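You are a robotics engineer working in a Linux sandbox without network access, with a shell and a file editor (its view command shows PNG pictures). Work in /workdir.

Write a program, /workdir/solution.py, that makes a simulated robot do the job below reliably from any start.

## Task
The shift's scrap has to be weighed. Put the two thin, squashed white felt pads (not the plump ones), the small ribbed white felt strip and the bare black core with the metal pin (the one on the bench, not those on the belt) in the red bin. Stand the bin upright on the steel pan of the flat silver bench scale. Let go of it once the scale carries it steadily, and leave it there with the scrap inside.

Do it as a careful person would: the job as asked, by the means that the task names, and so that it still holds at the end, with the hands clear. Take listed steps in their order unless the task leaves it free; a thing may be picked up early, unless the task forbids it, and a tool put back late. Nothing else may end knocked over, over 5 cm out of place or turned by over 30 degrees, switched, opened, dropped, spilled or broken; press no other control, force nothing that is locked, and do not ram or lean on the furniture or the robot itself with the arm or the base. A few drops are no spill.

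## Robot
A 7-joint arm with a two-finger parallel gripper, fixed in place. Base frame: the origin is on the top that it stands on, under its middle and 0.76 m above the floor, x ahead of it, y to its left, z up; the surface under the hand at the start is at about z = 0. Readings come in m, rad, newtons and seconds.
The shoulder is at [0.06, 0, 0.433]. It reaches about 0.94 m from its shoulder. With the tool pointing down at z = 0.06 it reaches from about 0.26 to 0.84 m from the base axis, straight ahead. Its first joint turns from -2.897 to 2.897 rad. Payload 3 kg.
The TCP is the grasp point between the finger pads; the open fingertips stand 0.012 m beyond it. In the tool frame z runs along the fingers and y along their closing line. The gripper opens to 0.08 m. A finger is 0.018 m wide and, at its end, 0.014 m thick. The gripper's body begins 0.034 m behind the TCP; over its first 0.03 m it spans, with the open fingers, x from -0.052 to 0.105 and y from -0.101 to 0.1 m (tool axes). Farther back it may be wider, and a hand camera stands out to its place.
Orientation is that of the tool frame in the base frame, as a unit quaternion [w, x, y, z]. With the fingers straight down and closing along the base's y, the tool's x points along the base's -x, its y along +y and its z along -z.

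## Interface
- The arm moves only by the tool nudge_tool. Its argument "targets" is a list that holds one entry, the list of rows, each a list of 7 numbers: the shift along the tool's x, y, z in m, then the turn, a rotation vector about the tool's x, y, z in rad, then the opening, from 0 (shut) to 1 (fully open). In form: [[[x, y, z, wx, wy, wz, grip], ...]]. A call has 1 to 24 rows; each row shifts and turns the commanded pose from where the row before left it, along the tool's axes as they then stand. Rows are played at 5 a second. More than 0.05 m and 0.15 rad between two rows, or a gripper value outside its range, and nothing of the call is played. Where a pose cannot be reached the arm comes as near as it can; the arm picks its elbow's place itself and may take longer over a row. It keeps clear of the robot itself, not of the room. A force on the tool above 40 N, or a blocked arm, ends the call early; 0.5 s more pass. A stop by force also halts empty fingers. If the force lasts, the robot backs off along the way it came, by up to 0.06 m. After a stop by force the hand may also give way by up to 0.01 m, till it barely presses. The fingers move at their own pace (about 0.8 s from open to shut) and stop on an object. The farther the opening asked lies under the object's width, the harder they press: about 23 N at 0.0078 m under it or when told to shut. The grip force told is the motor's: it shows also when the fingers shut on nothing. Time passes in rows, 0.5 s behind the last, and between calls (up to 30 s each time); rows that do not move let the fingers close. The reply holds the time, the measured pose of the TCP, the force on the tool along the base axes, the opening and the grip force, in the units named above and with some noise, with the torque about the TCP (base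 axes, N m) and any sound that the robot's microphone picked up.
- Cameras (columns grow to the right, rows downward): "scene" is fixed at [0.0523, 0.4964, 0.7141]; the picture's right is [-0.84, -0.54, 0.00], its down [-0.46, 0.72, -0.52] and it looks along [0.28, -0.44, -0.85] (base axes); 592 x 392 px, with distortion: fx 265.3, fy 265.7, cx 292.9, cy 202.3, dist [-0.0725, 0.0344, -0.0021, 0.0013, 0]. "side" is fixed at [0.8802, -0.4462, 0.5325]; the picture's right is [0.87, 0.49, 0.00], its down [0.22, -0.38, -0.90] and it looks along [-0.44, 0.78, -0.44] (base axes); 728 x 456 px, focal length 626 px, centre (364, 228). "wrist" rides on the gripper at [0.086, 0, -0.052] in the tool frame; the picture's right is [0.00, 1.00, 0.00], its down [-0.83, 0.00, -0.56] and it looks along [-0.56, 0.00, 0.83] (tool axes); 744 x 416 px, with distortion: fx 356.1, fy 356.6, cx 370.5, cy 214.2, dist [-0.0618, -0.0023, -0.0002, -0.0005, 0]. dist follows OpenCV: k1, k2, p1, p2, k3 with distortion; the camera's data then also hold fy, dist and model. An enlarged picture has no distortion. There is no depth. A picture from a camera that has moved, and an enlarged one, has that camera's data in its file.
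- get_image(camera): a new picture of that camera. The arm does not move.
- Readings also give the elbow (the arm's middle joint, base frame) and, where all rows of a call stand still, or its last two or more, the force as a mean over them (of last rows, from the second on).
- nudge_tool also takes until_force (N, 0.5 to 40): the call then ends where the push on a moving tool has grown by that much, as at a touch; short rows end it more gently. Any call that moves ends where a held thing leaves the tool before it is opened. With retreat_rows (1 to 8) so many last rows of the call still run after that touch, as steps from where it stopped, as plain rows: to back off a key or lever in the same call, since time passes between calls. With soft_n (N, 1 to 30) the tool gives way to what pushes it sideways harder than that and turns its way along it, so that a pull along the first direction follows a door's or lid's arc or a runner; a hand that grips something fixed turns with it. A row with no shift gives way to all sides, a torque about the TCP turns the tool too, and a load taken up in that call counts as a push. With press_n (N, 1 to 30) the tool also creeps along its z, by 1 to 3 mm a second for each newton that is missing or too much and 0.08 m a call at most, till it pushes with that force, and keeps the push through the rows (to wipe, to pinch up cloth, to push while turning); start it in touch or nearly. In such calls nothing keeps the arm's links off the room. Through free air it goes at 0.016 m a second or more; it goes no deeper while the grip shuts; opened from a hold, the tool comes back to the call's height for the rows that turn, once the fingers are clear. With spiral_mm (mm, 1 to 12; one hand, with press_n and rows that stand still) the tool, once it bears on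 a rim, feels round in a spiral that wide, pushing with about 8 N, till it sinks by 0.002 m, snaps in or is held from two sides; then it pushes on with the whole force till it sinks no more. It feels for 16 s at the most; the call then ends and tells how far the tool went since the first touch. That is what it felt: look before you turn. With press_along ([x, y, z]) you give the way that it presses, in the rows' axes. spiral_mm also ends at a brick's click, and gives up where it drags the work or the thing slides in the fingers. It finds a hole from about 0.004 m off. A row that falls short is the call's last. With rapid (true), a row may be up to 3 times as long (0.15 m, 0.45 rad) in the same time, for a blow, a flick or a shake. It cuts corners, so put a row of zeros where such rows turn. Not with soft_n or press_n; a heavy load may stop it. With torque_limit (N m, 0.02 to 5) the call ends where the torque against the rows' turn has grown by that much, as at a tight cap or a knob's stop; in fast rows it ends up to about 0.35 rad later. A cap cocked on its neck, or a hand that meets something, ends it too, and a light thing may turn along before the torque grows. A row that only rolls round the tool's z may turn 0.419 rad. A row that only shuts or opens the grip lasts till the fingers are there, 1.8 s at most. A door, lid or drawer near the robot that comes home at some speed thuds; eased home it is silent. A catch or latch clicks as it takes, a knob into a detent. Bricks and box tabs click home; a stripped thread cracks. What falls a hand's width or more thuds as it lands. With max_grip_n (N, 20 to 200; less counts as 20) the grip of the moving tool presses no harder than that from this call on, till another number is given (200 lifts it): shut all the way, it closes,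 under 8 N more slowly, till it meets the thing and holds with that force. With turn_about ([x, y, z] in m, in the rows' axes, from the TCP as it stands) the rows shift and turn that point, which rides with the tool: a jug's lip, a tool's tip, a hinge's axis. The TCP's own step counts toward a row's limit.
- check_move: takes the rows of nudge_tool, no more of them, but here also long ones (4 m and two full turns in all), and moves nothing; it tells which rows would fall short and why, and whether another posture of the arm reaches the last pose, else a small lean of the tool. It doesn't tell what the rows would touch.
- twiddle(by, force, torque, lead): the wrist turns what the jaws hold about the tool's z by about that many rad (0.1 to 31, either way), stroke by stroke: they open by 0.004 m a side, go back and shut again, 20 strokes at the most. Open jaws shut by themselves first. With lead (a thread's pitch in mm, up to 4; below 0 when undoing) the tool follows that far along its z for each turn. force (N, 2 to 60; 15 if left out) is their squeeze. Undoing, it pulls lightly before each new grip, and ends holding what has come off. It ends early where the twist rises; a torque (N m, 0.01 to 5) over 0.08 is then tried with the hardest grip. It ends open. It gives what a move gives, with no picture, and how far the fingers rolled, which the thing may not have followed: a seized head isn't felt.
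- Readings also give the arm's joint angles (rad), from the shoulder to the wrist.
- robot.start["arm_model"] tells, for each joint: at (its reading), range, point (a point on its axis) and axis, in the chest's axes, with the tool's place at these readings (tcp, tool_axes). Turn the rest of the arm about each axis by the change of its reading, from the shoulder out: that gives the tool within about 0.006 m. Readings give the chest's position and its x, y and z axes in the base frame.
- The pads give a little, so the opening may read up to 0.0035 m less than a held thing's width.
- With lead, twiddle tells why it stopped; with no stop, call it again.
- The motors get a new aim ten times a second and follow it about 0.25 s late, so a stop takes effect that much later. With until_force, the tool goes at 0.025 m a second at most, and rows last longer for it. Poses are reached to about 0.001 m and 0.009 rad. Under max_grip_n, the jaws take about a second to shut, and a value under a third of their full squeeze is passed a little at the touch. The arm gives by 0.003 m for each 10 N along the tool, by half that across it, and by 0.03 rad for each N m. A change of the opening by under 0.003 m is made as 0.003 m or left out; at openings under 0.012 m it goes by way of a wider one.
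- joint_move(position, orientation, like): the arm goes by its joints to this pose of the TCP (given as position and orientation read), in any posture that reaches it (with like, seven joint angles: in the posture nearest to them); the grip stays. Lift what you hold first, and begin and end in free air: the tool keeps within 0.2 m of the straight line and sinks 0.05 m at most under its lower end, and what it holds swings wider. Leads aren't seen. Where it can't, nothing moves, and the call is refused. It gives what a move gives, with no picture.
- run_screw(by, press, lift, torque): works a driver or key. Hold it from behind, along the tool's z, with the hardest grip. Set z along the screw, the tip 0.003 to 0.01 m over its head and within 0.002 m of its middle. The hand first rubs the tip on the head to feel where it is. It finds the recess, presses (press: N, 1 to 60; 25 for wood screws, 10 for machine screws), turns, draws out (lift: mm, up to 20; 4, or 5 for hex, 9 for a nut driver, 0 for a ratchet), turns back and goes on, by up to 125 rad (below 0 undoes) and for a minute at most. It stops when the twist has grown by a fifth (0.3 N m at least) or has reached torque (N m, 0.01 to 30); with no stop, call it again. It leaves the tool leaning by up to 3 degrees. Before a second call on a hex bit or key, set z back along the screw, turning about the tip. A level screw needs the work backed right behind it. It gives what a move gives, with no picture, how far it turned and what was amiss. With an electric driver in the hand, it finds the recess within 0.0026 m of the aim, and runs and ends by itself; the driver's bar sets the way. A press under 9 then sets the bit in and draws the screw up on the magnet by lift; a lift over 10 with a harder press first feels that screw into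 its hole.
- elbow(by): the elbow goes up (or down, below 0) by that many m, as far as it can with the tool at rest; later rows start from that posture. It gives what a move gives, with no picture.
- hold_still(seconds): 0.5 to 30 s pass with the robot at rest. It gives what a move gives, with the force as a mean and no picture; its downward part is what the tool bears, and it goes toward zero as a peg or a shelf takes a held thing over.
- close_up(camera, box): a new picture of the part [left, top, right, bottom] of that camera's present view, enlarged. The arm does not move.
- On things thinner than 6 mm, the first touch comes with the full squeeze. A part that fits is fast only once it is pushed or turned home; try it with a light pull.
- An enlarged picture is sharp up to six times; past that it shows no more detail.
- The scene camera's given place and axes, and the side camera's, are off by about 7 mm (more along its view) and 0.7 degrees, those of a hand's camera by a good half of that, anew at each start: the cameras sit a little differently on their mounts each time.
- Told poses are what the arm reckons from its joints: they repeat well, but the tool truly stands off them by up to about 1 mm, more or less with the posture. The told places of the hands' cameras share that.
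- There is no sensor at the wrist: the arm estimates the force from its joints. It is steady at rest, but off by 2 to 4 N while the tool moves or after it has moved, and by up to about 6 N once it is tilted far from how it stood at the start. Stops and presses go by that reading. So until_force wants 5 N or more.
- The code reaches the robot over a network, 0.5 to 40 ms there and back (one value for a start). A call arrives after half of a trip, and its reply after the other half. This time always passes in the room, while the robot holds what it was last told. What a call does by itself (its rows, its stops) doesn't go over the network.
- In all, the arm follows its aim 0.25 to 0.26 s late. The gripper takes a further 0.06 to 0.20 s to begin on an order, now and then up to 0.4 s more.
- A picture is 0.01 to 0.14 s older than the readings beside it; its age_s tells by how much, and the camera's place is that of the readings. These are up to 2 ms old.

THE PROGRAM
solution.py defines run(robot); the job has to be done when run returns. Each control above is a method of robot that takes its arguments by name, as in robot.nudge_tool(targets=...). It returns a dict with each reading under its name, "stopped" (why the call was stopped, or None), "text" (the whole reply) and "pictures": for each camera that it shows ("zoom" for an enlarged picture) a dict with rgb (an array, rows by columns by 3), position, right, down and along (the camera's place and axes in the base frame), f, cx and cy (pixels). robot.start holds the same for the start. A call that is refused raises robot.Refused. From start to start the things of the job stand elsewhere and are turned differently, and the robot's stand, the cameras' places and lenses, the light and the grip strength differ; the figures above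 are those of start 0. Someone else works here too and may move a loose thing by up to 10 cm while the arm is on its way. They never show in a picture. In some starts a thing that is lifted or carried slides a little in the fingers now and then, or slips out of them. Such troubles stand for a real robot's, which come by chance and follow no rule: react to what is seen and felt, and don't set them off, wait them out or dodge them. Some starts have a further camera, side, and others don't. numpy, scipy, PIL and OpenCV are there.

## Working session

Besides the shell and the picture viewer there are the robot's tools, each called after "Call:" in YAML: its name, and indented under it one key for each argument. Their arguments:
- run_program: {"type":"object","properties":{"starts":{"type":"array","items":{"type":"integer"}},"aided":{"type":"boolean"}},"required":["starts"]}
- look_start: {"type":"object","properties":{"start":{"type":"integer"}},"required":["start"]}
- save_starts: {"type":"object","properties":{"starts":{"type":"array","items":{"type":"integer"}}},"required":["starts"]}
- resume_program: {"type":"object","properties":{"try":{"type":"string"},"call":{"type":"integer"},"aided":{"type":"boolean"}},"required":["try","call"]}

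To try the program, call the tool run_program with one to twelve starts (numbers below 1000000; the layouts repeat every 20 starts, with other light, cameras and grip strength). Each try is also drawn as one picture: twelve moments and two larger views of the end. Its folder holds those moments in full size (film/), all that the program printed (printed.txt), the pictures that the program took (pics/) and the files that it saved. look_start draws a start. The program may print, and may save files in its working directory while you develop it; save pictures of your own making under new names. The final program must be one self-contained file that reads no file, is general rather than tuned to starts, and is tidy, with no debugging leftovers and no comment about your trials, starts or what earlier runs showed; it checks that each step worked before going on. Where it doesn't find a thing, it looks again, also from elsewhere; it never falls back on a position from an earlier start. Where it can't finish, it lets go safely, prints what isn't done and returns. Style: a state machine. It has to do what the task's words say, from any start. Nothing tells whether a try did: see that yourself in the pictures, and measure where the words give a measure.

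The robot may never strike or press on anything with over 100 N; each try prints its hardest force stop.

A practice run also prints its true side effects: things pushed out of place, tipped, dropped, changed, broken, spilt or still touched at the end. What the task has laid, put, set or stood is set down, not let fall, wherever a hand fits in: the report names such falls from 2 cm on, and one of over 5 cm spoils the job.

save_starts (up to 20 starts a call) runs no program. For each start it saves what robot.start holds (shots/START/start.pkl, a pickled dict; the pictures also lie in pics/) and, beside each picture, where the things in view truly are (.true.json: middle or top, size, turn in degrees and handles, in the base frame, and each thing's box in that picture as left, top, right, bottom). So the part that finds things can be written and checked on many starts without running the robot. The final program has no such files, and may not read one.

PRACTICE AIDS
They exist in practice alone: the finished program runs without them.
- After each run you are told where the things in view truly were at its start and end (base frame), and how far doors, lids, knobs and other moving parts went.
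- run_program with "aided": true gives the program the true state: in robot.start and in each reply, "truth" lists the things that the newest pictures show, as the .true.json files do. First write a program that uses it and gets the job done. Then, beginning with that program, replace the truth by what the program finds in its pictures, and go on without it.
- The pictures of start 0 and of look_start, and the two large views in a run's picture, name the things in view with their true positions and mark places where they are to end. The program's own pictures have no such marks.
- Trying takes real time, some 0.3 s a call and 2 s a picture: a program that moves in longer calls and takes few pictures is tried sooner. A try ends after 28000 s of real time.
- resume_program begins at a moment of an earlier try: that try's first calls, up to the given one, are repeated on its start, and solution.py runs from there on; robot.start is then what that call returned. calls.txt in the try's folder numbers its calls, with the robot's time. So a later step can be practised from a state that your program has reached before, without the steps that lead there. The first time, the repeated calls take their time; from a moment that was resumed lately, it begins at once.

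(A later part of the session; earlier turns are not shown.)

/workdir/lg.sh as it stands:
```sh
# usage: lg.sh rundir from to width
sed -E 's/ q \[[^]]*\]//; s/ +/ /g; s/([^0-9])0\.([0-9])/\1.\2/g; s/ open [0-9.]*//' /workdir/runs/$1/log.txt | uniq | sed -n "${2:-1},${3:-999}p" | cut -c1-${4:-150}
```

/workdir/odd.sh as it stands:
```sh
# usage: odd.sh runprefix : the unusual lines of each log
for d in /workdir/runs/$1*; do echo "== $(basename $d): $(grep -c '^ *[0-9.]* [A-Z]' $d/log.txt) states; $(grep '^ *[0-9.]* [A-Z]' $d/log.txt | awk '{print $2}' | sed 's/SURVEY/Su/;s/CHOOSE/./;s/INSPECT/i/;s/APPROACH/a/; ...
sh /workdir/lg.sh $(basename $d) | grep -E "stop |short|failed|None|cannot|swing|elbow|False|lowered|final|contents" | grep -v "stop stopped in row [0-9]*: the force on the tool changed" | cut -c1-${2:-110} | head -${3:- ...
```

Call:
run_program:
  starts: [100,101,102,103,106,107,108,118]

```text
start 100: the program ran to its end; ended at 218 s after 166 calls; force stops 0; side effects: none; picture: runs/025_start100/film.png
truly, at the start (base frame, m): crushed pad middle [0.816, 0.338, 0.006], turned -10.0 degrees; reject bin middle [0.322, 0.265, 0.043], turned -153.0 degrees; crushed pad middle [0.689, 0.359, 0.006], turned -2.0 degrees; ribbed felt strip middle [0.558, 0.601, 0.005], turned -135.0 degrees; core with a torn wire middle [0.552, 0.481, 0.009], turned -135.0 degrees; bench scale pan top [0.614, 0.164, 0.018], turned -135.0 degrees; wick sleeve middle [0.495, -0.045, 0.013], turned -70.0 degrees; wick sleeve middle [0.497, -0.052, 0.014], turned -65.0 degrees; wick sleeve middle [0.498, -0.024, 0.009], turned -59.0 degrees; wick sleeve middle [0.454, 0.002, 0.014], turned -117.0 degrees; wick sleeve middle [0.458, -0.016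, 0.014], turned -74.0 degrees; wick sleeve middle [0.487, -0.041, 0.012], turned -108.0 degrees; wick sleeve middle [0.461, -0.02, 0.014], turned -74.0 degrees; wick sleeve middle [0.49, -0.018, 0.009], turned -55.0 degrees; wick sleeve middle [0.471, -0.014, 0.011], turned -108.0 degrees; wick sleeve middle [0.492, -0.022, 0.009], turned -59.0 degrees
truly, at the end (base frame, m): crushed pad middle [0.571, 0.141, 0.027], turned -70.0 degrees; reject bin middle [0.61, 0.165, 0.061], turned 135.0 degrees; crushed pad middle [0.645, 0.202, 0.027], turned -65.0 degrees; ribbed felt strip middle [0.609, 0.232, 0.026], turned 139.0 degrees; core with a torn wire middle [0.59, 0.119, 0.031], turned -140.0 degrees; bench scale pan top [0.614, 0.164, 0.018], turned -135.0 degrees; bench scale middle [0.601, 0.177, 0.009], turned -135.0 degrees; bench scale tare button middle [0.501, 0.199, 0.019], slid to -0.0 (shut 0.0, open 0.002); wick sleeve middle [0.463, 0.006, 0.009], turned -155.0 degrees; wick sleeve middle [0.487, -0.014, 0.009], turned -57.0 degrees; wick sleeve middle [0.445, 0.023, 0.008], turned -72.0 degrees; wick sleeve middle [0.433, 0.027, 0.013], turned -82.0 degrees; wick sleeve middle [0.454, 0.002, 0.014], turned -117.0 degrees; wick sleeve middle [0.49, -0.018, 0.009], turned -55.0 degrees; wick sleeve middle [0.498, -0.024, 0.009], turned -59.0 degrees; wick sleeve middle [0.446, 0.018, 0.009], turned -72.0 degrees
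truly, parts that move: bench scale tare button slides from 0 (shut) to 2 (open) mm: -0 at the start, -0 to -0 on the way, -0 at the end; tester power switch turns from 0 (shut) to 90 (open) degrees: 90 at the start, 90 to 90 on the way, 90 at the end; test key slides from 0 (shut) to 5 (open) mm: -0 at the start, -0 to -0 on the way, -0 at the end; call lamp switch turns from 0 (shut) to 90 (open) degrees: 0 at the start, 0 to 0 on the way, 0 at the end; emergency stop slides from 0 (shut) to 9 (open) mm: -0 at the start, -0 to -0 on the way, -0 at the end

start 101: the program ran to its end; ended at 237 s after 167 calls; force stops 0; side effects: none; picture: runs/025_start101/film.png
truly, at the start (base frame, m): crushed pad middle [0.766, -0.289, 0.006], turned -55.0 degrees; reject bin middle [0.368, 0.101, 0.043], turned 151.0 degrees; crushed pad middle [0.691, -0.184, 0.006], turned -47.0 degrees; ribbed felt strip middle [0.77, 0.08, 0.005], turned 180.0 degrees; core with a torn wire middle [0.68, -0.001, 0.009], turned 180.0 degrees; bench scale pan top [0.5, -0.268, 0.018], turned 180.0 degrees
truly, at the end (base frame, m): crushed pad middle [0.527, -0.221, 0.027], turned 118.0 degrees; reject bin middle [0.501, -0.266, 0.061], turned 90.0 degrees; crushed pad middle [0.447, -0.265, 0.027], turned 68.0 degrees; ribbed felt strip middle [0.461, -0.311, 0.026], turned -88.0 degrees; core with a torn wire middle [0.555, -0.274, 0.03], turned 3.0 degrees; bench scale pan top [0.5, -0.268, 0.018], turned 180.0 degrees; bench scale middle [0.5, -0.25, 0.009], turned 180.0 degrees; bench scale tare button middle [0.445, -0.164, 0.019], slid to -0.0 (shut 0.0, open 0.002); wick sleeve middle [0.282, -0.274, 0.009], turned 160.0 degrees; wick sleeve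 middle [0.285, -0.304, 0.009], turned -102.0 degrees; wick sleeve middle [0.285, -0.319, 0.009], turned -104.0 degrees; wick sleeve middle [0.284, -0.309, 0.009], turned -100.0 degrees; wick sleeve middle [0.273, -0.27, 0.014], turned -163.0 degrees; wick sleeve middle [0.281, -0.248, 0.008], turned -117.0 degrees; wick sleeve middle [0.275, -0.237, 0.013], turned -127.0 degrees; wick sleeve middle [0.284, -0.274, 0.005], turned 177.0 degrees
truly, parts that move: bench scale tare button slides from 0 (shut) to 2 (open) mm: -0 at the start, -0 to -0 on the way, -0 at the end; test key slides from 0 (shut) to 5 (open) mm: -0 at the start, -0 to -0 on the way, -0 at the end; tester power switch turns from 0 (shut) to 90 (open) degrees: 90 at the start, 90 to 90 on the way, 90 at the end; emergency stop slides from 0 (shut) to 9 (open) mm: -0 at the start, -0 to -0 on the way, -0 at the end; call lamp switch turns from 0 (shut) to 90 (open) degrees: 0 at the start, 0 to 0 on the way, 0 at the end; bench lamp switch turns from 0 (shut) to 90 (open) degrees: 90 at the start, 90 to 90 on the way, 90 at the end; counter zero key slides from 0 (shut) to 5 (open) mm: -0 at the start, -0 to -0 on the way, -0 at the end

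start 102: the program ran to its end; ended at 188 s after 140 calls; force stops 0; side effects: none; picture: runs/025_start102/film.png
truly, at the start (base frame, m): crushed pad middle [0.675, 0.337, 0.006], turned -10.0 degrees; reject bin middle [0.162, 0.418, 0.043], turned 144.0 degrees; crushed pad middle [0.547, 0.359, 0.006], turned -2.0 degrees; ribbed felt strip middle [0.417, 0.601, 0.005], turned -135.0 degrees; core with a torn wire middle [0.41, 0.481, 0.009], turned -135.0 degrees; bench scale pan top [0.472, 0.164, 0.018], turned -135.0 degrees; bench scale tare button middle [0.36, 0.199, 0.019], slid to -0.0 (shut 0.0, open 0.002); bench scale middle [0.46, 0.177, 0.009], turned -135.0 degrees
truly, at the end (base frame, m): crushed pad middle [0.522, 0.156, 0.027], turned 107.0 degrees; reject bin middle [0.468, 0.166, 0.061], turned 135.0 degrees; crushed pad middle [0.464, 0.218, 0.027], turned -16.0 degrees; ribbed felt strip middle [0.432, 0.132, 0.026], turned -67.0 degrees; core with a torn wire middle [0.452, 0.117, 0.031], turned -133.0 degrees; bench scale pan top [0.472, 0.164, 0.018], turned -135.0 degrees; bench scale middle [0.46, 0.177, 0.009], turned -135.0 degrees; bench scale tare button middle [0.36, 0.199, 0.019], slid to -0.0 (shut 0.0, open 0.002); wick sleeve middle [0.322, 0.006, 0.009], turned -155.0 degrees; wick sleeve middle [0.303, 0.023, 0.008], turned -72.0 degrees; wick sleeve middle [0.346, -0.014, 0.009], turned -57.0 degrees; wick sleeve middle [0.291, 0.027, 0.013], turned -82.0 degrees; wick sleeve middle [0.313, 0.002, 0.014], turned -117.0 degrees; wick sleeve middle [0.305, 0.018, 0.009], turned -72.0 degrees; wick sleeve middle [0.348, -0.018, 0.009], turned -55.0 degrees; wick sleeve middle [0.357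, -0.024, 0.009], turned -59.0 degrees
truly, parts that move: bench scale tare button slides from 0 (shut) to 2 (open) mm: -0 at the start, -0 to -0 on the way, -0 at the end; test key slides from 0 (shut) to 5 (open) mm: -0 at the start, -0 to -0 on the way, -0 at the end; tester power switch turns from 0 (shut) to 90 (open) degrees: 90 at the start, 90 to 90 on the way, 90 at the end; call lamp switch turns from 0 (shut) to 90 (open) degrees: 0 at the start, 0 to 0 on the way, 0 at the end; emergency stop slides from 0 (shut) to 9 (open) mm: -0 at the start, -0 to -0 on the way, -0 at the end

start 103: the program ran to its end; ended at 236 s after 175 calls; force stops 0; side effects: none; picture: runs/025_start103/film.png
truly, at the start (base frame, m): crushed pad middle [0.746, 0.338, 0.006], turned -10.0 degrees; reject bin middle [0.314, 0.358, 0.043], turned -91.0 degrees; crushed pad middle [0.618, 0.359, 0.006], turned -2.0 degrees; ribbed felt strip middle [0.488, 0.601, 0.005], turned -135.0 degrees; core with a torn wire middle [0.481, 0.481, 0.009], turned -135.0 degrees; bench scale pan top [0.543, 0.164, 0.018], turned -135.0 degrees; bench scale middle [0.53, 0.177, 0.009], turned -135.0 degrees; bench scale tare button middle [0.431, 0.199, 0.019], slid to -0.0 (shut 0.0, open 0.002); wick sleeve middle [0.401, 0.015, 0.005], turned -133.0 degrees; wick sleeve middle [0.384, 0.002, 0.014], turned -117.0 degrees; wick sleeve middle [0.426, -0.007, 0.005], turned -131.0 degrees; wick sleeve middle [0.393, 0.006, 0.009], turned -155.0 degrees; wick sleeve middle [0.362, 0.027, 0.013], turned -82.0 degrees; wick sleeve middle [0.382, 0.029, 0.005], turned -117.0 degrees; wick sleeve middle [0.398, 0.012, 0.005], turned -133.0 degrees; wick sleeve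 middle [0.371, 0.027, 0.009], turned -74.0 degrees
truly, at the end (base frame, m): crushed pad middle [0.538, 0.218, 0.028], turned 166.0 degrees; reject bin middle [0.541, 0.167, 0.061], turned 135.0 degrees; crushed pad middle [0.51, 0.13, 0.027], turned -19.0 degrees; ribbed felt strip middle [0.579, 0.195, 0.026], turned 112.0 degrees; core with a torn wire middle [0.569, 0.215, 0.035], turned 75.0 degrees; bench scale pan top [0.543, 0.164, 0.018], turned -135.0 degrees; bench scale middle [0.53, 0.177, 0.009], turned -135.0 degrees; bench scale tare button middle [0.431, 0.199, 0.019], slid to -0.0 (shut 0.0, open 0.002); wick sleeve middle [0.401, 0.015, 0.005], turned -133.0 degrees; wick sleeve middle [0.426, -0.007, 0.005], turned -131.0 degrees; wick sleeve middle [0.382, 0.029, 0.005], turned -117.0 degrees; wick sleeve middle [0.398, 0.012, 0.005], turned -133.0 degrees; wick sleeve middle [0.36, 0.044, 0.009], turned -112.0 degrees; wick sleeve middle [0.442, -0.02, 0.005], turned -132.0 degrees; wick sleeve middle [0.393, 0.006, 0.009], turned -155.0 degrees; wick sleeve middle [0.371, 0.027, 0.009], turned -74.0 degrees
truly, parts that move: bench scale tare button slides from 0 (shut) to 2 (open) mm: -0 at the start, -0 to -0 on the way, -0 at the end; test key slides from 0 (shut) to 5 (open) mm: -0 at the start, -0 to -0 on the way, -0 at the end; tester power switch turns from 0 (shut) to 90 (open) degrees: 90 at the start, 90 to 90 on the way, 90 at the end; emergency stop slides from 0 (shut) to 9 (open) mm: -0 at the start, -0 to -0 on the way, -0 at the end; call lamp switch turns from 0 (shut) to 90 (open) degrees: 0 at the start, 0 to 0 on the way, 0 at the end; bench lamp switch turns from 0 (shut) to 90 (open) degrees: 90 at the start, 90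 to 90 on the way, 90 at the end

start 106: the program ran to its end; ended at 240 s after 171 calls; force stops 0; side effects: none; picture: runs/025_start106/film.png
truly, at the start (base frame, m): crushed pad middle [0.389, -0.334, 0.006], turned 35.0 degrees; reject bin middle [-0.01, -0.845, 0.043], turned 148.0 degrees; crushed pad middle [0.283, -0.409, 0.006], turned 43.0 degrees; ribbed felt strip middle [0.02, -0.33, 0.005], turned -90.0 degrees; core with a torn wire middle [0.1, -0.42, 0.009], turned -90.0 degrees; bench scale pan top [0.368, -0.6, 0.018], turned -90.0 degrees; tester power switch middle [0.223, -0.147, 0.05], turned to 90.0 degrees (shut 0.0, open 90.0); test key middle [0.169, -0.147, 0.05], slid to -0.0 (shut 0.0, open 0.005); bench scale middle [0.35, -0.6, 0.009], turned -90.0 degrees
truly, at the end (base frame, m): crushed pad middle [0.41, -0.635, 0.027], turned 28.0 degrees; reject bin middle [0.372, -0.603, 0.061], turned 180.0 degrees; crushed pad middle [0.374, -0.554, 0.027], turned -22.0 degrees; ribbed felt strip middle [0.336, -0.637, 0.026], turned 158.0 degrees; core with a torn wire middle [0.36, -0.657, 0.03], turned -73.0 degrees; bench scale pan top [0.368, -0.6, 0.018], turned -90.0 degrees; bench scale middle [0.35, -0.6, 0.009], turned -90.0 degrees; bench scale tare button middle [0.264, -0.655, 0.019], slid to -0.0 (shut 0.0, open 0.002); wick sleeve middle [0.373, -0.818, 0.009], turned -110.0 degrees; wick sleeve middle [0.37, -0.827, 0.014], turned -72.0 degrees; wick sleeve middle [0.337, -0.825, 0.013], turned -37.0 degrees; wick sleeve middle [0.348, -0.819, 0.008], turned -27.0 degrees; wick sleeve middle [0.353, -0.822, 0.009], turned -27.0 degrees; wick sleeve middle [0.419, -0.815, 0.009], turned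 -14.0 degrees; wick sleeve middle [0.331, -0.826, 0.012], turned -34.0 degrees; wick sleeve middle [0.391, -0.822, 0.009], turned -62.0 degrees
truly, parts that move: tester power switch turns from 0 (shut) to 90 (open) degrees: 90 at the start, 90 to 90 on the way, 90 at the end; test key slides from 0 (shut) to 5 (open) mm: -0 at the start, -0 to -0 on the way, -0 at the end; call lamp switch turns from 0 (shut) to 90 (open) degrees: 0 at the start, 0 to 0 on the way, 0 at the end; bench scale tare button slides from 0 (shut) to 2 (open) mm: -0 at the start, -0 to -0 on the way, -0 at the end; emergency stop slides from 0 (shut) to 9 (open) mm: -0 at the start, -0 to -0 on the way, -0 at the end; bench lamp switch turns from 0 (shut) to 90 (open) degrees: 90 at the start, 90 to 90 on the way, 90 at the end

start 107: the program ran to its end; ended at 205 s after 144 calls; force stops 0; side effects: none; picture: runs/025_start107/film.png
truly, at the start (base frame, m): crushed pad middle [0.389, -0.234, 0.006], turned 35.0 degrees; reject bin middle [0.101, -0.754, 0.043], turned -57.0 degrees; crushed pad middle [0.283, -0.309, 0.006], turned 43.0 degrees; ribbed felt strip middle [0.02, -0.23, 0.005], turned -90.0 degrees; core with a torn wire middle [0.1, -0.32, 0.009], turned -90.0 degrees; bench scale pan top [0.368, -0.5, 0.018], turned -90.0 degrees; tester power switch middle [0.223, -0.047, 0.05], turned to 90.0 degrees (shut 0.0, open 90.0); test key middle [0.169, -0.047, 0.05], slid to -0.0 (shut 0.0, open 0.005); bench scale middle [0.35, -0.5, 0.009], turned -90.0 degrees
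truly, at the end (base frame, m): crushed pad middle [0.329, -0.46, 0.027], turned -2.0 degrees; reject bin middle [0.369, -0.501, 0.061], turned 0.0 degrees; crushed pad middle [0.366, -0.552, 0.027], turned 158.0 degrees; ribbed felt strip middle [0.41, -0.551, 0.026], turned -3.0 degrees; core with a torn wire middle [0.356, -0.442, 0.03], turned -112.0 degrees; bench scale pan top [0.368, -0.5, 0.018], turned -90.0 degrees; bench scale middle [0.35, -0.5, 0.009], turned -90.0 degrees; bench scale tare button middle [0.264, -0.555, 0.019], slid to -0.0 (shut 0.0, open 0.002); wick sleeve middle [0.373, -0.718, 0.009], turned -110.0 degrees; wick sleeve middle [0.404, -0.715, 0.009], turned -12.0 degrees; wick sleeve middle [0.419, -0.715, 0.009], turned -14.0 degrees; wick sleeve middle [0.409, -0.716, 0.009], turned -10.0 degrees; wick sleeve middle [0.37, -0.727, 0.014], turned -72.0 degrees; wick sleeve middle [0.348, -0.719, 0.008], turned -27.0 degrees; wick sleeve middle [0.337, -0.725, 0.013], turned -37.0 degrees; wick sleeve middle [0.374, -0.716, 0.005], turned -93.0 degrees
truly, parts that move: tester power switch turns from 0 (shut) to 90 (open) degrees: 90 at the start, 90 to 90 on the way, 90 at the end; test key slides from 0 (shut) to 5 (open) mm: -0 at the start, -0 to -0 on the way, -0 at the end; bench scale tare button slides from 0 (shut) to 2 (open) mm: -0 at the start, -0 to -0 on the way, -0 at the end; call lamp switch turns from 0 (shut) to 90 (open) degrees: 0 at the start, 0 to 0 on the way, 0 at the end; emergency stop slides from 0 (shut) to 9 (open) mm: -0 at the start, -0 to -0 on the way, -0 at the end; bench lamp switch turns from 0 (shut) to 90 (open) degrees: 90 at the start, 90 to 90 on the way, 90 at the end

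start 108: the program ran to its end; ended at 255 s after 190 calls; force stops 0; side effects: none; picture: runs/025_start108/film.png
truly, at the start (base frame, m): crushed pad middle [0.816, 0.338, 0.006], turned -10.0 degrees; reject bin middle [0.342, 0.44, 0.043], turned -156.0 degrees; crushed pad middle [0.689, 0.359, 0.006], turned -2.0 degrees; ribbed felt strip middle [0.558, 0.601, 0.005], turned -135.0 degrees; core with a torn wire middle [0.552, 0.481, 0.009], turned -135.0 degrees; bench scale pan top [0.614, 0.164, 0.018], turned -135.0 degrees; sleeve tray middle [0.466, -0.112, 0.021], turned -130.0 degrees; wick sleeve middle [0.497, -0.052, 0.014], turned -65.0 degrees; wick sleeve middle [0.501, -0.056, 0.013], turned -59.0 degrees; wick sleeve middle [0.462, -0.038, 0.013], turned -105.0 degrees; wick sleeve middle [0.458, -0.048, 0.012], turned -111.0 degrees; wick sleeve middle [0.495, -0.045, 0.013], turned -70.0 degrees; wick sleeve middle [0.456, -0.031, 0.013], turned -75.0 degrees; wick sleeve middle [0.442, -0.032, 0.014], turned 23.0 degrees; wick sleeve middle [0.487, -0.041, 0.012], turned -108.0 degrees; wick sleeve middle [0.436, -0.031, 0.014], turned 29.0 degrees
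truly, at the end (base frame, m): crushed pad middle [0.573, 0.142, 0.027], turned -68.0 degrees; reject bin middle [0.611, 0.167, 0.061], turned 135.0 degrees; crushed pad middle [0.647, 0.203, 0.027], turned -65.0 degrees; ribbed felt strip middle [0.603, 0.222, 0.026], turned 163.0 degrees; core with a torn wire middle [0.561, 0.135, 0.042], turned -123.0 degrees; bench scale pan top [0.614, 0.164, 0.018], turned -135.0 degrees; bench scale middle [0.601, 0.177, 0.009], turned -135.0 degrees; bench scale tare button middle [0.501, 0.199, 0.019], slid to -0.0 (shut 0.0, open 0.002); wick sleeve middle [0.463, 0.006, 0.009], turned -155.0 degrees; wick sleeve middle [0.445, 0.023, 0.008], turned -72.0 degrees; wick sleeve middle [0.433, 0.027, 0.013], turned -82.0 degrees; wick sleeve middle [0.487, -0.014, 0.009], turned -57.0 degrees; wick sleeve middle [0.454, 0.002, 0.014], turned -117.0 degrees; wick sleeve middle [0.446, 0.018, 0.009], turned -72.0 degrees; wick sleeve middle [0.49, -0.018, 0.009], turned -55.0 degrees; wick sleeve middle [0.428, 0.031, 0.012], turned -79.0 degrees
truly, parts that move: bench scale tare button slides from 0 (shut) to 2 (open) mm: -0 at the start, -0 to -0 on the way, -0 at the end; test key slides from 0 (shut) to 5 (open) mm: -0 at the start, -0 to -0 on the way, -0 at the end; tester power switch turns from 0 (shut) to 90 (open) degrees: 90 at the start, 90 to 90 on the way, 90 at the end; emergency stop slides from 0 (shut) to 9 (open) mm: -0 at the start, -0 to -0 on the way, -0 at the end; call lamp switch turns from 0 (shut) to 90 (open) degrees: 0 at the start, 0 to 0 on the way, 0 at the end; bench lamp switch turns from 0 (shut) to 90 (open) degrees: 90 at the start, 90 to 90 on the way, 90 at the end; counter zero key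 slides from 0 (shut) to 5 (open) mm: -0 at the start, -0 to -0 on the way, -0 at the end

start 118: the program ran to its end; ended at 261 s after 170 calls; force stops 0; side effects: none; picture: runs/025_start118/film.png
truly, at the start (base frame, m): crushed pad middle [0.337, -0.816, 0.006], turned -100.0 degrees; reject bin middle [0.202, -0.261, 0.043], turned 134.0 degrees; crushed pad middle [0.359, -0.689, 0.006], turned -92.0 degrees; ribbed felt strip middle [0.601, -0.559, 0.005], turned 135.0 degrees; core with a torn wire middle [0.481, -0.552, 0.009], turned 135.0 degrees; bench scale pan top [0.164, -0.614, 0.018], turned 135.0 degrees; wick sleeve middle [-0.052, -0.497, 0.014], turned -155.0 degrees; wick sleeve middle [-0.038, -0.462, 0.013], turned 165.0 degrees; wick sleeve middle [-0.021, -0.461, 0.014], turned -164.0 degrees; wick sleeve middle [-0.016, -0.458, 0.014], turned -164.0 degrees; wick sleeve middle [-0.045, -0.495, 0.013], turned -160.0 degrees; wick sleeve middle [-0.031, -0.456, 0.013], turned -165.0 degrees; wick sleeve middle [-0.032, -0.442, 0.014], turned -67.0 degrees; wick sleeve middle [-0.041, -0.487, 0.012], turned 162.0 degrees; wick sleeve middle [-0.056, -0.501, 0.013], turned -149.0 degrees; wick sleeve middle [-0.031, -0.436, 0.014], turned -61.0 degrees
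truly, at the end (base frame, m): crushed pad middle [0.138, -0.578, 0.027], turned -159.0 degrees; reject bin middle [0.166, -0.611, 0.061], turned 45.0 degrees; crushed pad middle [0.203, -0.651, 0.027], turned -156.0 degrees; ribbed felt strip middle [0.165, -0.677, 0.026], turned 43.0 degrees; core with a torn wire middle [0.126, -0.563, 0.041], turned 152.0 degrees; bench scale pan top [0.164, -0.614, 0.018], turned 135.0 degrees; bench scale middle [0.177, -0.601, 0.009], turned 135.0 degrees; bench scale tare button middle [0.199, -0.501, 0.019], slid to -0.0 (shut 0.0, open 0.002); wick sleeve middle [0.006, -0.463, 0.009], turned 115.0 degrees; wick sleeve middle [-0.014, -0.487, 0.009], turned -147.0 degrees; wick sleeve middle [0.023, -0.445, 0.008], turned -162.0 degrees; wick sleeve middle [0.002, -0.454, 0.014], turned 153.0 degrees; wick sleeve middle [-0.024, -0.498, 0.009], turned -149.0 degrees; wick sleeve middle [-0.018, -0.49, 0.009], turned -145.0 degrees; wick sleeve middle [0.027, -0.433, 0.013], turned -172.0 degrees; wick sleeve middle [0.018, -0.446, 0.009], turned -162.0 degrees
truly, parts that move: bench scale tare button slides from 0 (shut) to 2 (open) mm: -0 at the start, -0 to -0 on the way, -0 at the end; tester power switch turns from 0 (shut) to 90 (open) degrees: 90 at the start, 90 to 90 on the way, 90 at the end; test key slides from 0 (shut) to 5 (open) mm: -0 at the start, -0 to -0 on the way, -0 at the end; call lamp switch turns from 0 (shut) to 90 (open) degrees: 0 at the start, 0 to 0 on the way, 0 at the end; emergency stop slides from 0 (shut) to 9 (open) mm: -0 at the start, -0 to -0 on the way, -0 at the end; bench lamp switch turns from 0 (shut) to 90 (open) degrees: 90 at the start, 90 to 90 on the way, 90 at the end
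```

```bash
cd /workdir && ls && sh odd.sh 025 2>&1 | head -80
```

```text
build.sh
dev
dev_v1
lg.sh
odd.sh
pics
runs
sheet.py
shots
solution.py
start0
truth_list.py
viz
== 025_start100: 36 states; Su IPS IPS IPS IPS . c fs g k FB . c fs g k h d v c 
 1.4 swing True
 72.2 stop stopped in row 1: the held thing left the tool; the commanded pose is [.001 0. .001]
 152.4 contents {'felt': 3, 'core': 1}
 167.4 stop stopped in row 4: the held thing left the tool; the commanded pose is [-.243 .157 -.02 ]
 167.4 travel failed 1 ((0 [[.684 .192 .119 7.07 0. 0. ] [.666 .112 .077 7.07 0. 0. ]]))
 175.4 contents {'felt': 3, 'core': 1}
 201.0 lowered True .0004 (-2.0000 -.2000 .5000)
 217.0 final COUNT [ .001 -.004] -1.5595
 218.4 contents {'felt': 3, 'core': 1}
== 025_start101: 36 states; Su . i a p SE . i a a p s IPS IPS IPS . c fs g k h d v c 
 2.1 swing True
 58.8 line_up None 8
 196.3 contents {'felt': 3, 'core': 1}
 225.9 lowered True -.0004 (.1000 -.9000 1.0000)
 235.6 final COUNT [-.003 -.004] -1.5494
 237.0 contents {'felt': 3, 'core': 1}
== 025_start102: 30 states; Su IPS IPS IPS IPS . c fs g k h d v c 
 3.0 swing True
 149.6 contents {'felt': 3, 'core': 1}
 175.6 lowered True -.0005 (-1.7000 .0000 4.2000)
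 186.3 final COUNT [ .001 -.005] -1.5667
 187.7 contents {'felt': 3, 'core': 1}
== 025_start103: 37 states; Su IPS IPS IPS . i a g k d FB IPS . c fs g k h d v c 
 1.3 swing True
 138.3 lowered True .0002 (-1.1000 -.4000 .7000)
 186.8 contents {'felt': 2, 'core': 1}
 192.0 contents {'felt': 3, 'core': 1}
 218.7 lowered True .0003 (-1.1000 .4000 3.8000)
 235.1 final COUNT [-.003 -.007] -1.5581
 236.3 contents {'felt': 3, 'core': 1}
== 025_start106: 35 states; Su . g k d FB IPS IPS IPS IPS . c fs g k h d v c 
 2.8 swing True
 42.5 lowered True -.0005 (.9000 2.2000 8.2000)
 68.2 stop stopped in row 1: the held thing left the tool; the commanded pose is [-.001 .001 0. ]
 99.8 stop stopped in row 1: the held thing left the tool; the commanded pose is [ 0. 0. -.001]
 115.6 elbow .1771
 136.4 stop stopped in row 1: the held thing left the tool; the commanded pose is [-0. 0. -0.]
 156.0 elbow .2132
 164.2 sight None
 198.1 contents {'felt': 3, 'core': 1}
 225.3 lowered True .0004 (-.9000 -1.5000 1.9000)
 238.5 final COUNT [.002 .002] -1.5705
 239.8 contents {'felt': 3, 'core': 1}
== 025_start107: 30 states; Su IPS IPS IPS IPS . c fs g k h d v c 
 2.6 swing True
 160.1 contents {'felt': 3, 'core': 1}
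 187.4 lowered True -.0006 (-.5000 -.6000 3.1000)
 203.7 final COUNT [-.001 -0. ] -1.5593
 205.0 contents {'felt': 3, 'core': 1}
== 025_start108: 42 states; Su . i a a p SE IPS IPS FB s FB s FB s IPS IPS . c fs g k h d v c 
 1.2 swing True
 28.3 line_up None 8
 73.3 stop stopped in row 1: the held thing left the tool; the commanded pose is [-.001 -0. -0. ]
 115.4 stop stopped in row 15: the held thing left the tool; the commanded pose is [-.001 0. -0. ]
 115.4 travel failed 8 ((.4487 [[ .359 .402 .155 3.212 .175 -.314] [ .359 .402 .037 3.212 .175 -.314]]))
 116.7 stop stopped in row 4: the held thing left the tool; the commanded pose is [ .027 -.043 -.122]
 116.7 travel failed 8 ((.0301 [[.323 .441 .361 3.142 .524 0. ]]))
 118.7 stop stopped in row 5: the held thing left the tool; the commanded pose is [-0. 0. .005]
 118.7 travel failed 8 ((.4355 [[ .358 .399 .155 3.212 .175 -.314] [ .358 .399 .037 3.212 .175 -.314]]))
 120.3 stop stopped in row 5: the held thing left the tool; the commanded pose is [-.013 -.066 -.084]
 120.3 travel failed 8 ((.0305 [[.322 .438 .361 3.142 .524 0. ]]))
 121.8 stop stopped in row 3: the held thing left the tool; the commanded pose is [-.025 -.036 .102]
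 121.8 travel failed 8 ((.4371 [[ .358 .398 .155 3.212 .175 -.314] [ .358 .398 .037 3.212 .175 -.314]]))
 204.1 contents {'felt': 2, 'core': 1}
== 025_start118: 36 states; Su IPS . i a RAKE i a RAKE i a p s IPS IPS . c fs g k h d v c 
 3.2 swing True
 37.0 stop stopped in row 1: the held thing left the tool; the commanded pose is [ 0. 0. -0.]
 157.1 stop stopped in row 1: the held thing left the tool; the commanded pose is [.001 0. .001]
 211.0 elbow .1907
 215.8 contents {'felt': 3, 'core': 1}
 243.1 lowered True .0009 (-.5000 1.9000 1.5000)
 259.7 final COUNT [ 0. -.004] -1.5677
 261.0 contents {'felt': 3, 'core': 1}
```

```bash
cd /workdir && cat build.sh && sh build.sh final && wc solution.py && sed -n 1,420p solution.py
```

```text
cd /workdir; P="dev/p0_head.py dev/p1_kin.py dev/p2_arm.py dev/p2b_hand.py dev/p3_view.py dev/p4_things.py dev/p5_terrain.py dev/p6_plan.py dev/p7_job.py"
[ "$1" = final ] || P="$P dev/p8_debug.py"
cat $P > solution.py; python -c "import solution"; wc -l solution.py
1759 solution.py
 1759  9394 85030 solution.py
"""Put the shift's scrap in the red bin, then stand the bin on the bench scale.

The job is a state machine (class Job).  Everything is found in pictures of the
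wrist camera; the fixed cameras only tell in which direction to begin looking.
A pose is (x, y, z, yaw, pitch, roll): with all angles zero the fingers point
straight down, and a positive pitch raises the wrist camera.
"""
import functools
import itertools
from dataclasses import dataclass, replace
from enum import Enum, auto

import cv2
import numpy as np
from scipy.optimize import least_squares
from scipy.spatial.transform import Rotation


# ---------------------------------------------------------------- geometry

FINGERS_DOWN = np.diag([-1.0, 1.0, -1.0])
FULL_OPENING = 0.08


def wrap(angle, period=2 * np.pi):
    return (angle + period / 2) % period - period / 2


def heading(angle):
    return np.stack([np.cos(angle), np.sin(angle)], axis=-1)


def turn_matrix(angle):
    return np.array([[np.cos(angle), -np.sin(angle)], [np.sin(angle), np.cos(angle)]])


def tool_axes(poses):
    """The tool's rotation matrix for one pose or for each of many."""
    angles = np.asarray(poses, float)[..., 3:] * [-1, 1, 1]
    return FINGERS_DOWN @ Rotation.from_euler("ZYX", angles).as_matrix()


def pose_from(position, axes):
    angles = Rotation.from_matrix(FINGERS_DOWN @ axes).as_euler("ZYX")
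    return np.r_[position, angles * [-1, 1, 1]]


def shifted(pose, offset):
    return np.asarray(pose, float) + np.r_[offset, 0, 0, 0]


def raised(pose, height):
    """The same pose with the tool at that height."""
    return shifted(pose, [0, 0, height - pose[2]])


def rotation_about(axis, angles):
    return Rotation.from_rotvec(np.outer(angles, axis)).as_matrix()


class Kinematics:
    """The arm's joints, as the robot describes them at the start."""

    EASY_POSTURE = np.array([0.0, 0.4, 0.0, 1.9, 0.0, 0.84, 0.0])
    STRAIGHT_ELBOW = 0.58
    LIMIT_MARGIN = 0.06

    def __init__(self, start):
        model = start["arm_model"]
        chest, axes = np.array(start["chest position"]), np.array(start["chest axes"])
        self.zero = np.array(model["at"])
        self.points = chest + np.array(model["point"]) @ axes
        self.axes = np.array(model["axis"]) @ axes
        self.axes /= np.linalg.norm(self.axes, axis=1, keepdims=True)
        self.tcp = chest + np.array(model["tcp"]) @ axes
        self.tool = (np.array(model["tool_axes"]) @ axes).T
        limits = np.array(model["range"])
        self.low, self.high = limits[:, 0] + self.LIMIT_MARGIN, limits[:, 1] - self.LIMIT_MARGIN
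        self.low[3] = self.STRAIGHT_ELBOW
        self.shoulder = self.points[1]

    def polar(self, xy):
        """Bearing and distance of points from the first joint's axis."""
        offset = np.asarray(xy)[..., :2] - self.shoulder[:2]
        return np.arctan2(offset[..., 1], offset[..., 0]), np.linalg.norm(offset, axis=-1)

    def at(self, bearing, distance):
        return self.shoulder[:2] + np.asarray(distance)[..., None] * heading(bearing)

    def twist(self, poses):
        """About where the last joint stands at these poses, within its range."""
        middle = (self.low[6] + self.high[6]) / 2
        return middle + wrap(self.polar(poses)[0] - poses[..., 3] - middle)

    def forward(self, joints):
        """Joint points, joint axes, TCP and tool axes for each row of joint angles."""
        turn, shift = np.tile(np.eye(3), (len(joints), 1, 1)), np.zeros((len(joints), 3))
        points, axes = [], []
        for point, axis, angles in zip(self.points, self.axes, (joints - self.zero).T):
            points.append(turn @ point + shift)
            axes.append(turn @ axis)
            turn = turn @ rotation_about(axis, angles)
            shift = points[-1] - turn @ point
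        return np.stack(points, 1), np.stack(axes, 1), turn @ self.tcp + shift, turn @ self.tool

    def inverse(self, poses):
        """Joint angles with the elbow up for each pose, and whether they reach it."""
        poses = np.atleast_2d(poses)
        goal_axes = tool_axes(poses)
        easy = np.tile(self.EASY_POSTURE, (len(poses), 1))
        easy[:, 0], easy[:, 6] = self.polar(poses)[0], self.twist(poses)
        joints = np.clip(easy, self.low, self.high)
        for pull in [1e-3] * 12 + [1e-4] * 6 + [0.0] * 14:
            points, axes, tcp, tool = self.forward(joints)
            off_angle = Rotation.from_matrix(goal_axes @ tool.transpose(0, 2, 1)).as_rotvec()
            error = np.concatenate([poses[:, :3] - tcp, 0.2 * off_angle], axis=1)
            columns = np.concatenate([np.cross(axes, tcp[:, None] - points), 0.2 * axes], axis=2)
            spring = pull * np.array([0, 0, 1, 0, 0.3, 0, 0])
            slope = (columns @ error[..., None])[..., 0] + spring * (easy - joints)
            pinned = ((joints <= self.low) & (slope < 0)) | ((joints >= self.high) & (slope > 0))
            stiffness = (spring + pull + 2e-5 + 1e3 * pinned)[..., None] * np.eye(7)
            step = np.linalg.solve(columns @ columns.transpose(0, 2, 1) + stiffness, slope[..., None])[..., 0]
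            step /= np.maximum(1, np.abs(step).max(axis=1, keepdims=True) / 0.4)
            joints = np.clip(joints + step, self.low, self.high)
        return joints, np.linalg.norm(error, axis=1) < 6e-4

    def strain(self, joints):
        """How awkward postures are: near the joints' limits, or with the elbow swung out."""
        room = np.minimum(joints - self.low, self.high - joints)
        return (np.maximum(0, 1 - room / 0.35) ** 2).sum(axis=1) + 0.5 * joints[:, 2] ** 2 + 0.1 * joints[:, 4] ** 2

    def arc(self, start, end, count=16):
        """Poses from one to the other, swung round the base with the wrist kept within its range."""
        ends = np.array([start, end], float)
        bearing, distance = self.polar(ends)
        values = np.column_stack([bearing, distance, ends[:, 2], self.twist(ends), ends[:, 4:]])
        way = np.linspace(values[0], values[1], count)
        return np.column_stack([self.at(way[:, 0], way[:, 1]), way[:, 2], way[:, 0] - way[:, 3], way[:, 4:]])


def line(start, end, count=8):
    """Poses on the straight way from one to the other."""
    step = np.subtract(end, start)
    step[3:] = wrap(step[3:])
    return np.linspace(start, start + step, count)


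# ---------------------------------------------------------------- moving

class Arm:
    """Plays ways of poses as rows, and keeps the last readings."""

    MAX_ROWS = 24

    def __init__(self, robot):
        self.robot = robot
        self.readings = robot.start
        self.grip = robot.start["opening"]
        self.pose = self.measured

    @property
    def measured(self):
        w, x, y, z = self.readings["orientation"]
        return pose_from(self.readings["position"], Rotation.from_quat([x, y, z, w]).as_matrix())

    @property
    def joints(self):
        return np.array(self.readings["joint angles"])

    @property
    def opening(self):
        return self.readings["opening"]

    @property
    def squeeze(self):
        return self.readings["grasp_force"]

    def rows(self, poses):
        axes = tool_axes(poses)
        back = axes[:-1].transpose(0, 2, 1)
        shifts = (back @ np.diff(poses[:, :3], axis=0)[..., None])[..., 0]
        turns = Rotation.from_matrix(back @ axes[1:]).as_rotvec()
        grips = np.full(len(shifts), np.clip(self.grip / FULL_OPENING, 0, 1))
        return np.column_stack([shifts, turns, grips]).tolist()

    def settle(self, reply, aim):
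        """Takes in a move's reply; tells whether the tool arrived."""
        self.readings = reply
        miss = self.measured[:3] - aim[:3]
        askew = Rotation.from_matrix(tool_axes(aim).T @ tool_axes(self.measured)).magnitude()
        arrived = not reply["stopped"] and np.linalg.norm(miss) < 0.008 and askew < 0.03
        # Rows are steps from the commanded pose, so a miss beyond the arm's usual one would stay in all later moves.
        self.pose = shifted(aim, miss * (np.abs(miss) > 0.0015)) if arrived else self.measured
        return arrived

    def follow(self, way, pace=0.04, **options):
        """Moves along the way, at most `pace` m a row, easing in and out."""
        way = np.vstack([self.pose, way])
        way[:, 3:] = np.unwrap(way[:, 3:], axis=0)
        steps = np.diff(way, axis=0)
        lengths = np.maximum(np.linalg.norm(steps[:, :3], axis=1) / pace, np.linalg.norm(steps[:, 3:], axis=1) / 0.12)
        progress = np.r_[0, np.cumsum(lengths + 1e-9)]
        calls = int(np.ceil(progress[-1] / (self.MAX_ROWS - 3)))
        for begin, end in itertools.pairwise(np.linspace(0, progress[-1], calls + 1)):
            count = int(np.ceil(end - begin)) + (2 if end - begin > 1.5 else 0)
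            speeds = np.minimum(3, np.minimum(np.arange(1, count + 1), np.arange(count, 0, -1)))
            marks = begin + (end - begin) * np.cumsum(speeds) / speeds.sum()
            poses = np.column_stack([np.interp(marks, progress, column) for column in way.T])
            rows = self.rows(np.vstack([self.pose, poses]))
            if not self.settle(self.robot.nudge_tool(targets=[rows], **options), poses[-1]):
                return False
        return True

    def swing(self, pose, joints):
        """Goes by the joints to the pose, in the given posture."""
        x, y, z, w = Rotation.from_matrix(tool_axes(pose)).as_quat().tolist()
        try:
            reply = self.robot.joint_move(position=pose[:3].tolist(), orientation=[w, x, y, z], like=joints.tolist())
        except self.robot.Refused:
            return False
        return self.settle(reply, pose)

    def can_follow(self, way):
        """Asks the robot whether it reaches each of these poses in turn."""
        reply = self.robot.check_move(targets=[self.rows(np.vstack([self.pose, way]))])
        return "would fall short" not in reply

        self.grip = opening
        self.settle(self.robot.nudge_tool(targets=[self.rows(np.array([self.pose, self.pose]))]), self.pose)

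    def pinch(self, opening):
        """Closes to that opening; tells whether the fingers bear on something."""
        self.set_grip(max(opening, 0.0))
        self.wait(1.0)
        return self.squeeze > 1.4 and self.opening > 0.003

    def close_on(self, width):
        """Closes only so far that the fingers bear on a thing that wide; felt pops out under a hard squeeze."""
        return any(self.pinch(width - under) for under in (0.005, 0.0085, 0.012))

    def raise_elbow(self):
        """Brings the elbow back up where it has swung out sideways."""
        sideways = heading(np.arctan2(self.pose[1], self.pose[0]) + np.pi / 2)
        if abs(sideways @ self.readings["elbow"][:2]) > 0.17:
            self.settle(self.robot.elbow(by=0.2), self.pose)

    def wait(self, seconds):
        self.readings = self.robot.hold_still(seconds=seconds)


# ---------------------------------------------------------------- the hand

def wire_frame(levels, spacing=0.008):
    """Points on the edges of a solid given by its cross-sections (x0, x1, y0, y1, z)."""
    rims = [np.array([[x0, y0, z], [x1, y0, z], [x1, y1, z], [x0, y1, z]]) for x0, x1, y0, y1, z in levels]
    edges = [(rim[k - 1], rim[k]) for rim in rims for k in range(4)]
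    edges += [pair for lower, upper in itertools.pairwise(rims) for pair in zip(lower, upper)]
    return np.vstack([np.linspace(a, b, int(np.linalg.norm(a - b) / spacing) + 2)[:-1] for a, b in edges])


FINGER = wire_frame([(-0.009, 0.009, 0.0, 0.014, 0.012), (-0.009, 0.009, 0.0, 0.014, -0.006),
                     (-0.0105, 0.0105, 0.012, 0.026, -0.034)], spacing=0.015)


def finger_solids(opening):
    """The two fingers in the tool's axes, at one opening or at each of many."""
    finger = FINGER + np.asarray(opening)[..., None, None] * [0, 0.5, 0]
    return [finger, finger * [1, -1, 1]]


CAMERA_PLACE = np.array([0.086, 0.0, -0.052])
CAMERA_TURN = Rotation.from_euler("y", -0.597).as_matrix()
HAND_BODY = np.vstack([
    wire_frame([(-0.016, 0.016, -0.097, 0.097, -0.034), (-0.02, 0.02, -0.101, 0.101, -0.041),
                (-0.028, 0.028, -0.098, 0.098, -0.085), (-0.031, 0.031, -0.095, 0.101, -0.105)]),
    wire_frame([(-0.052, -0.03, -0.016, 0.016, -0.046), (-0.052, -0.03, -0.016, 0.016, -0.087)]),
    wire_frame([(-0.013, 0.013, -0.013, 0.013, 0.0), (-0.013, 0.013, -0.013, 0.013, -0.026)]) @ CAMERA_TURN.T
    + CAMERA_PLACE,
    np.linspace([0.08, 0.0, -0.06], [0.03, 0.0, -0.085], 8),
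    wire_frame([(-0.04, 0.04, -0.09, 0.09, -0.11), (-0.04, 0.04, -0.09, 0.09, -0.145)], spacing=0.02)])


def in_base(points, poses):
    """Points of the tool's frame in the base frame, at one pose or at each of many."""
    return points @ np.swapaxes(tool_axes(poses), -1, -2) + np.asarray(poses)[..., None, :3]


def in_tool(points, poses):
    return (points - poses[..., None, :3]) @ tool_axes(poses)


# ---------------------------------------------------------------- pictures

def disc(radius):
    return cv2.getStructuringElement(cv2.MORPH_ELLIPSE, (2 * radius + 1, 2 * radius + 1))


def grown(mask, radius):
    return cv2.dilate(mask.astype(np.uint8), disc(radius)) > 0


def shrunk(mask, radius):
    return cv2.erode(mask.astype(np.uint8), disc(radius)) > 0


def opened(mask, radius):
    return grown(shrunk(mask, radius), radius)


def contours_of(mask, least_area=0):
    """The outer contours of a mask's patches as arrays of pixels, the largest first."""
    found, _ = cv2.findContours(mask.astype(np.uint8), cv2.RETR_EXTERNAL, cv2.CHAIN_APPROX_NONE)
    return [c[:, 0] for c in sorted(found, key=cv2.contourArea, reverse=True) if cv2.contourArea(c) >= least_area]


def filled(shape, polygon):
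    return cv2.fillPoly(np.zeros(shape, np.uint8), [np.round(polygon).astype(np.int32)], 1) > 0


def beyond_hull(points, corners):
    """How far each point lies outside the convex hull of the corners; negative inside."""
    hull = corners[cv2.convexHull(corners.astype(np.float32), returnPoints=False)[:, 0]]
    sides = np.roll(hull, -1, axis=0) - hull
    normals = sides[:, ::-1] * [1, -1] / (np.linalg.norm(sides, axis=1, keepdims=True) + 1e-12)
    return (points @ normals.T - (hull * normals).sum(axis=1)).max(axis=1)


class View:
    """One picture with its camera, sorted by colour.

    `mount` corrects the camera's told place (a shift and a turn in its own axes);
    `in_front` lists convex solids, such as the fingers, that hide part of the picture.
    """

    def __init__(self, picture, mount=np.zeros(6), in_front=()):
        told = np.array([picture["right"], picture["down"], picture["along"]], float)
        self.position = np.array(picture["position"]) + mount[:3] @ told
        self.axes = Rotation.from_rotvec(mount[3:]).as_matrix() @ told
        self.focal = np.array([picture["f"], picture.get("fy", picture["f"])])
        self.centre = np.array([picture["cx"], picture["cy"]])
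        self.dist = np.array(picture.get("dist", np.zeros(5)), float)
        self.shape = picture["rgb"].shape[:2]

        self.colour = cv2.GaussianBlur(picture["rgb"].astype(np.float32), (0, 0), 0.8) + 4
        red, green, blue = np.moveaxis(self.colour, 2, 0)
        self.bright, self.redness, self.blueness = green, red / green, blue / green
        self.shown = np.ones(self.shape, bool)
        for solid in in_front:
            self.shown &= ~grown(self.cover(solid), 6)
        self.teal = (self.redness < 0.17) & (green > 70) & self.shown
        self.green = (self.redness < 0.85) & (self.blueness < 1.14) & ~self.teal & self.shown
        self.red = (self.redness > 1.45) & (red > 1.3 * blue) & (np.abs(green - blue) < 0.16 * red) & self.shown
        self.pale = (np.abs(self.redness - 1.04) < 0.19) & (np.abs(self.blueness - 1) < 0.2) & (green > 45) & self.shown

    def edges(self):
        """Where the colour changes as fast as at a thing's edge; round a glare it changes slowly."""
        logs = np.log(self.colour + 20)
        return cv2.morphologyEx(logs, cv2.MORPH_GRADIENT, np.ones((3, 3))).max(axis=2) > 0.1

    def rays(self, points):
        """Points of the room as directions (right, down) at unit depth, and their depths."""
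        local = (points - self.position) @ self.axes.T
        return local[..., :2] / np.maximum(local[..., 2:], 0.005), local[..., 2]

    def pixels(self, points):
        rays = self.rays(points)[0]
        rays = rays / np.maximum(1, np.linalg.norm(rays, axis=-1, keepdims=True) / 1.9)
        x, y = rays[..., 0], rays[..., 1]
        k1, k2, p1, p2, k3 = self.dist
        r2 = x * x + y * y
        radial = 1 + r2 * (k1 + r2 * (k2 + r2 * k3))
        bent = np.stack([x * radial + 2 * p1 * x * y + p2 * (r2 + 2 * x * x),
                         y * radial + 2 * p2 * x * y + p1 * (r2 + 2 * y * y)], axis=-1)
        return bent * self.focal + self.centre

    def rays_of(self, pixels):
        bent = (np.asarray(pixels, float).reshape(-1, 1, 2) - self.centre) / self.focal
        return cv2.undistortPoints(bent, np.eye(3), self.dist)[:, 0]

    def ground(self, pixels, height):
        """Where these pixels lie on the level plane at that height."""
        rays = self.rays_of(pixels)
        ways = np.column_stack([rays, np.ones(len(rays))]) @ self.axes
        return self.position[:2] + ways[:, :2] * (height - self.position[2]) / np.minimum(ways[:, 2:], -0.02)

    def sample(self, layer, points):
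        """What a layer of the picture holds at points of the room; zero outside the picture."""
        column, row = np.moveaxis(np.round(self.pixels(points)).astype(int), -1, 0)
        inside = (row >= 0) & (row < self.shape[0]) & (column >= 0) & (column < self.shape[1])
        return np.where(inside, layer[row * inside, column * inside], layer.dtype.type(0))

    def cover(self, solid):
        """The part of the picture that a convex solid takes up."""
        between = np.linspace(solid[:, None], solid[None], 5).reshape(-1, 3)
        return filled(self.shape, cv2.convexHull(self.pixels(between).astype(np.float32))[:, 0])

    def outline(self, contour, beside=None):
        """The part of a contour that is a thing's own edge, not the picture's or a finger's."""
        free = shrunk(np.pad(self.shown, 1), 3)[1:-1, 1:-1]
        if beside is not None:
            free &= grown(beside, 4)
        kept = contour[free[contour[:, 1], contour[:, 0]]]
        return Outline(self, self.rays_of(kept[::1 + len(kept) // 200])) if len(kept) >= 12 else None


@dataclass
class Outline:
    view: View
    rays: np.ndarray

    def gaps(self, solids):
        """How far (m) each point lies outside the silhouette of these convex solids."""
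        gaps = []
        for solid in solids:
            corners, depths = self.view.rays(solid)
            gaps.append(beyond_hull(self.rays, corners) * np.abs(depths).mean())
        return np.min(gaps, axis=0)
```

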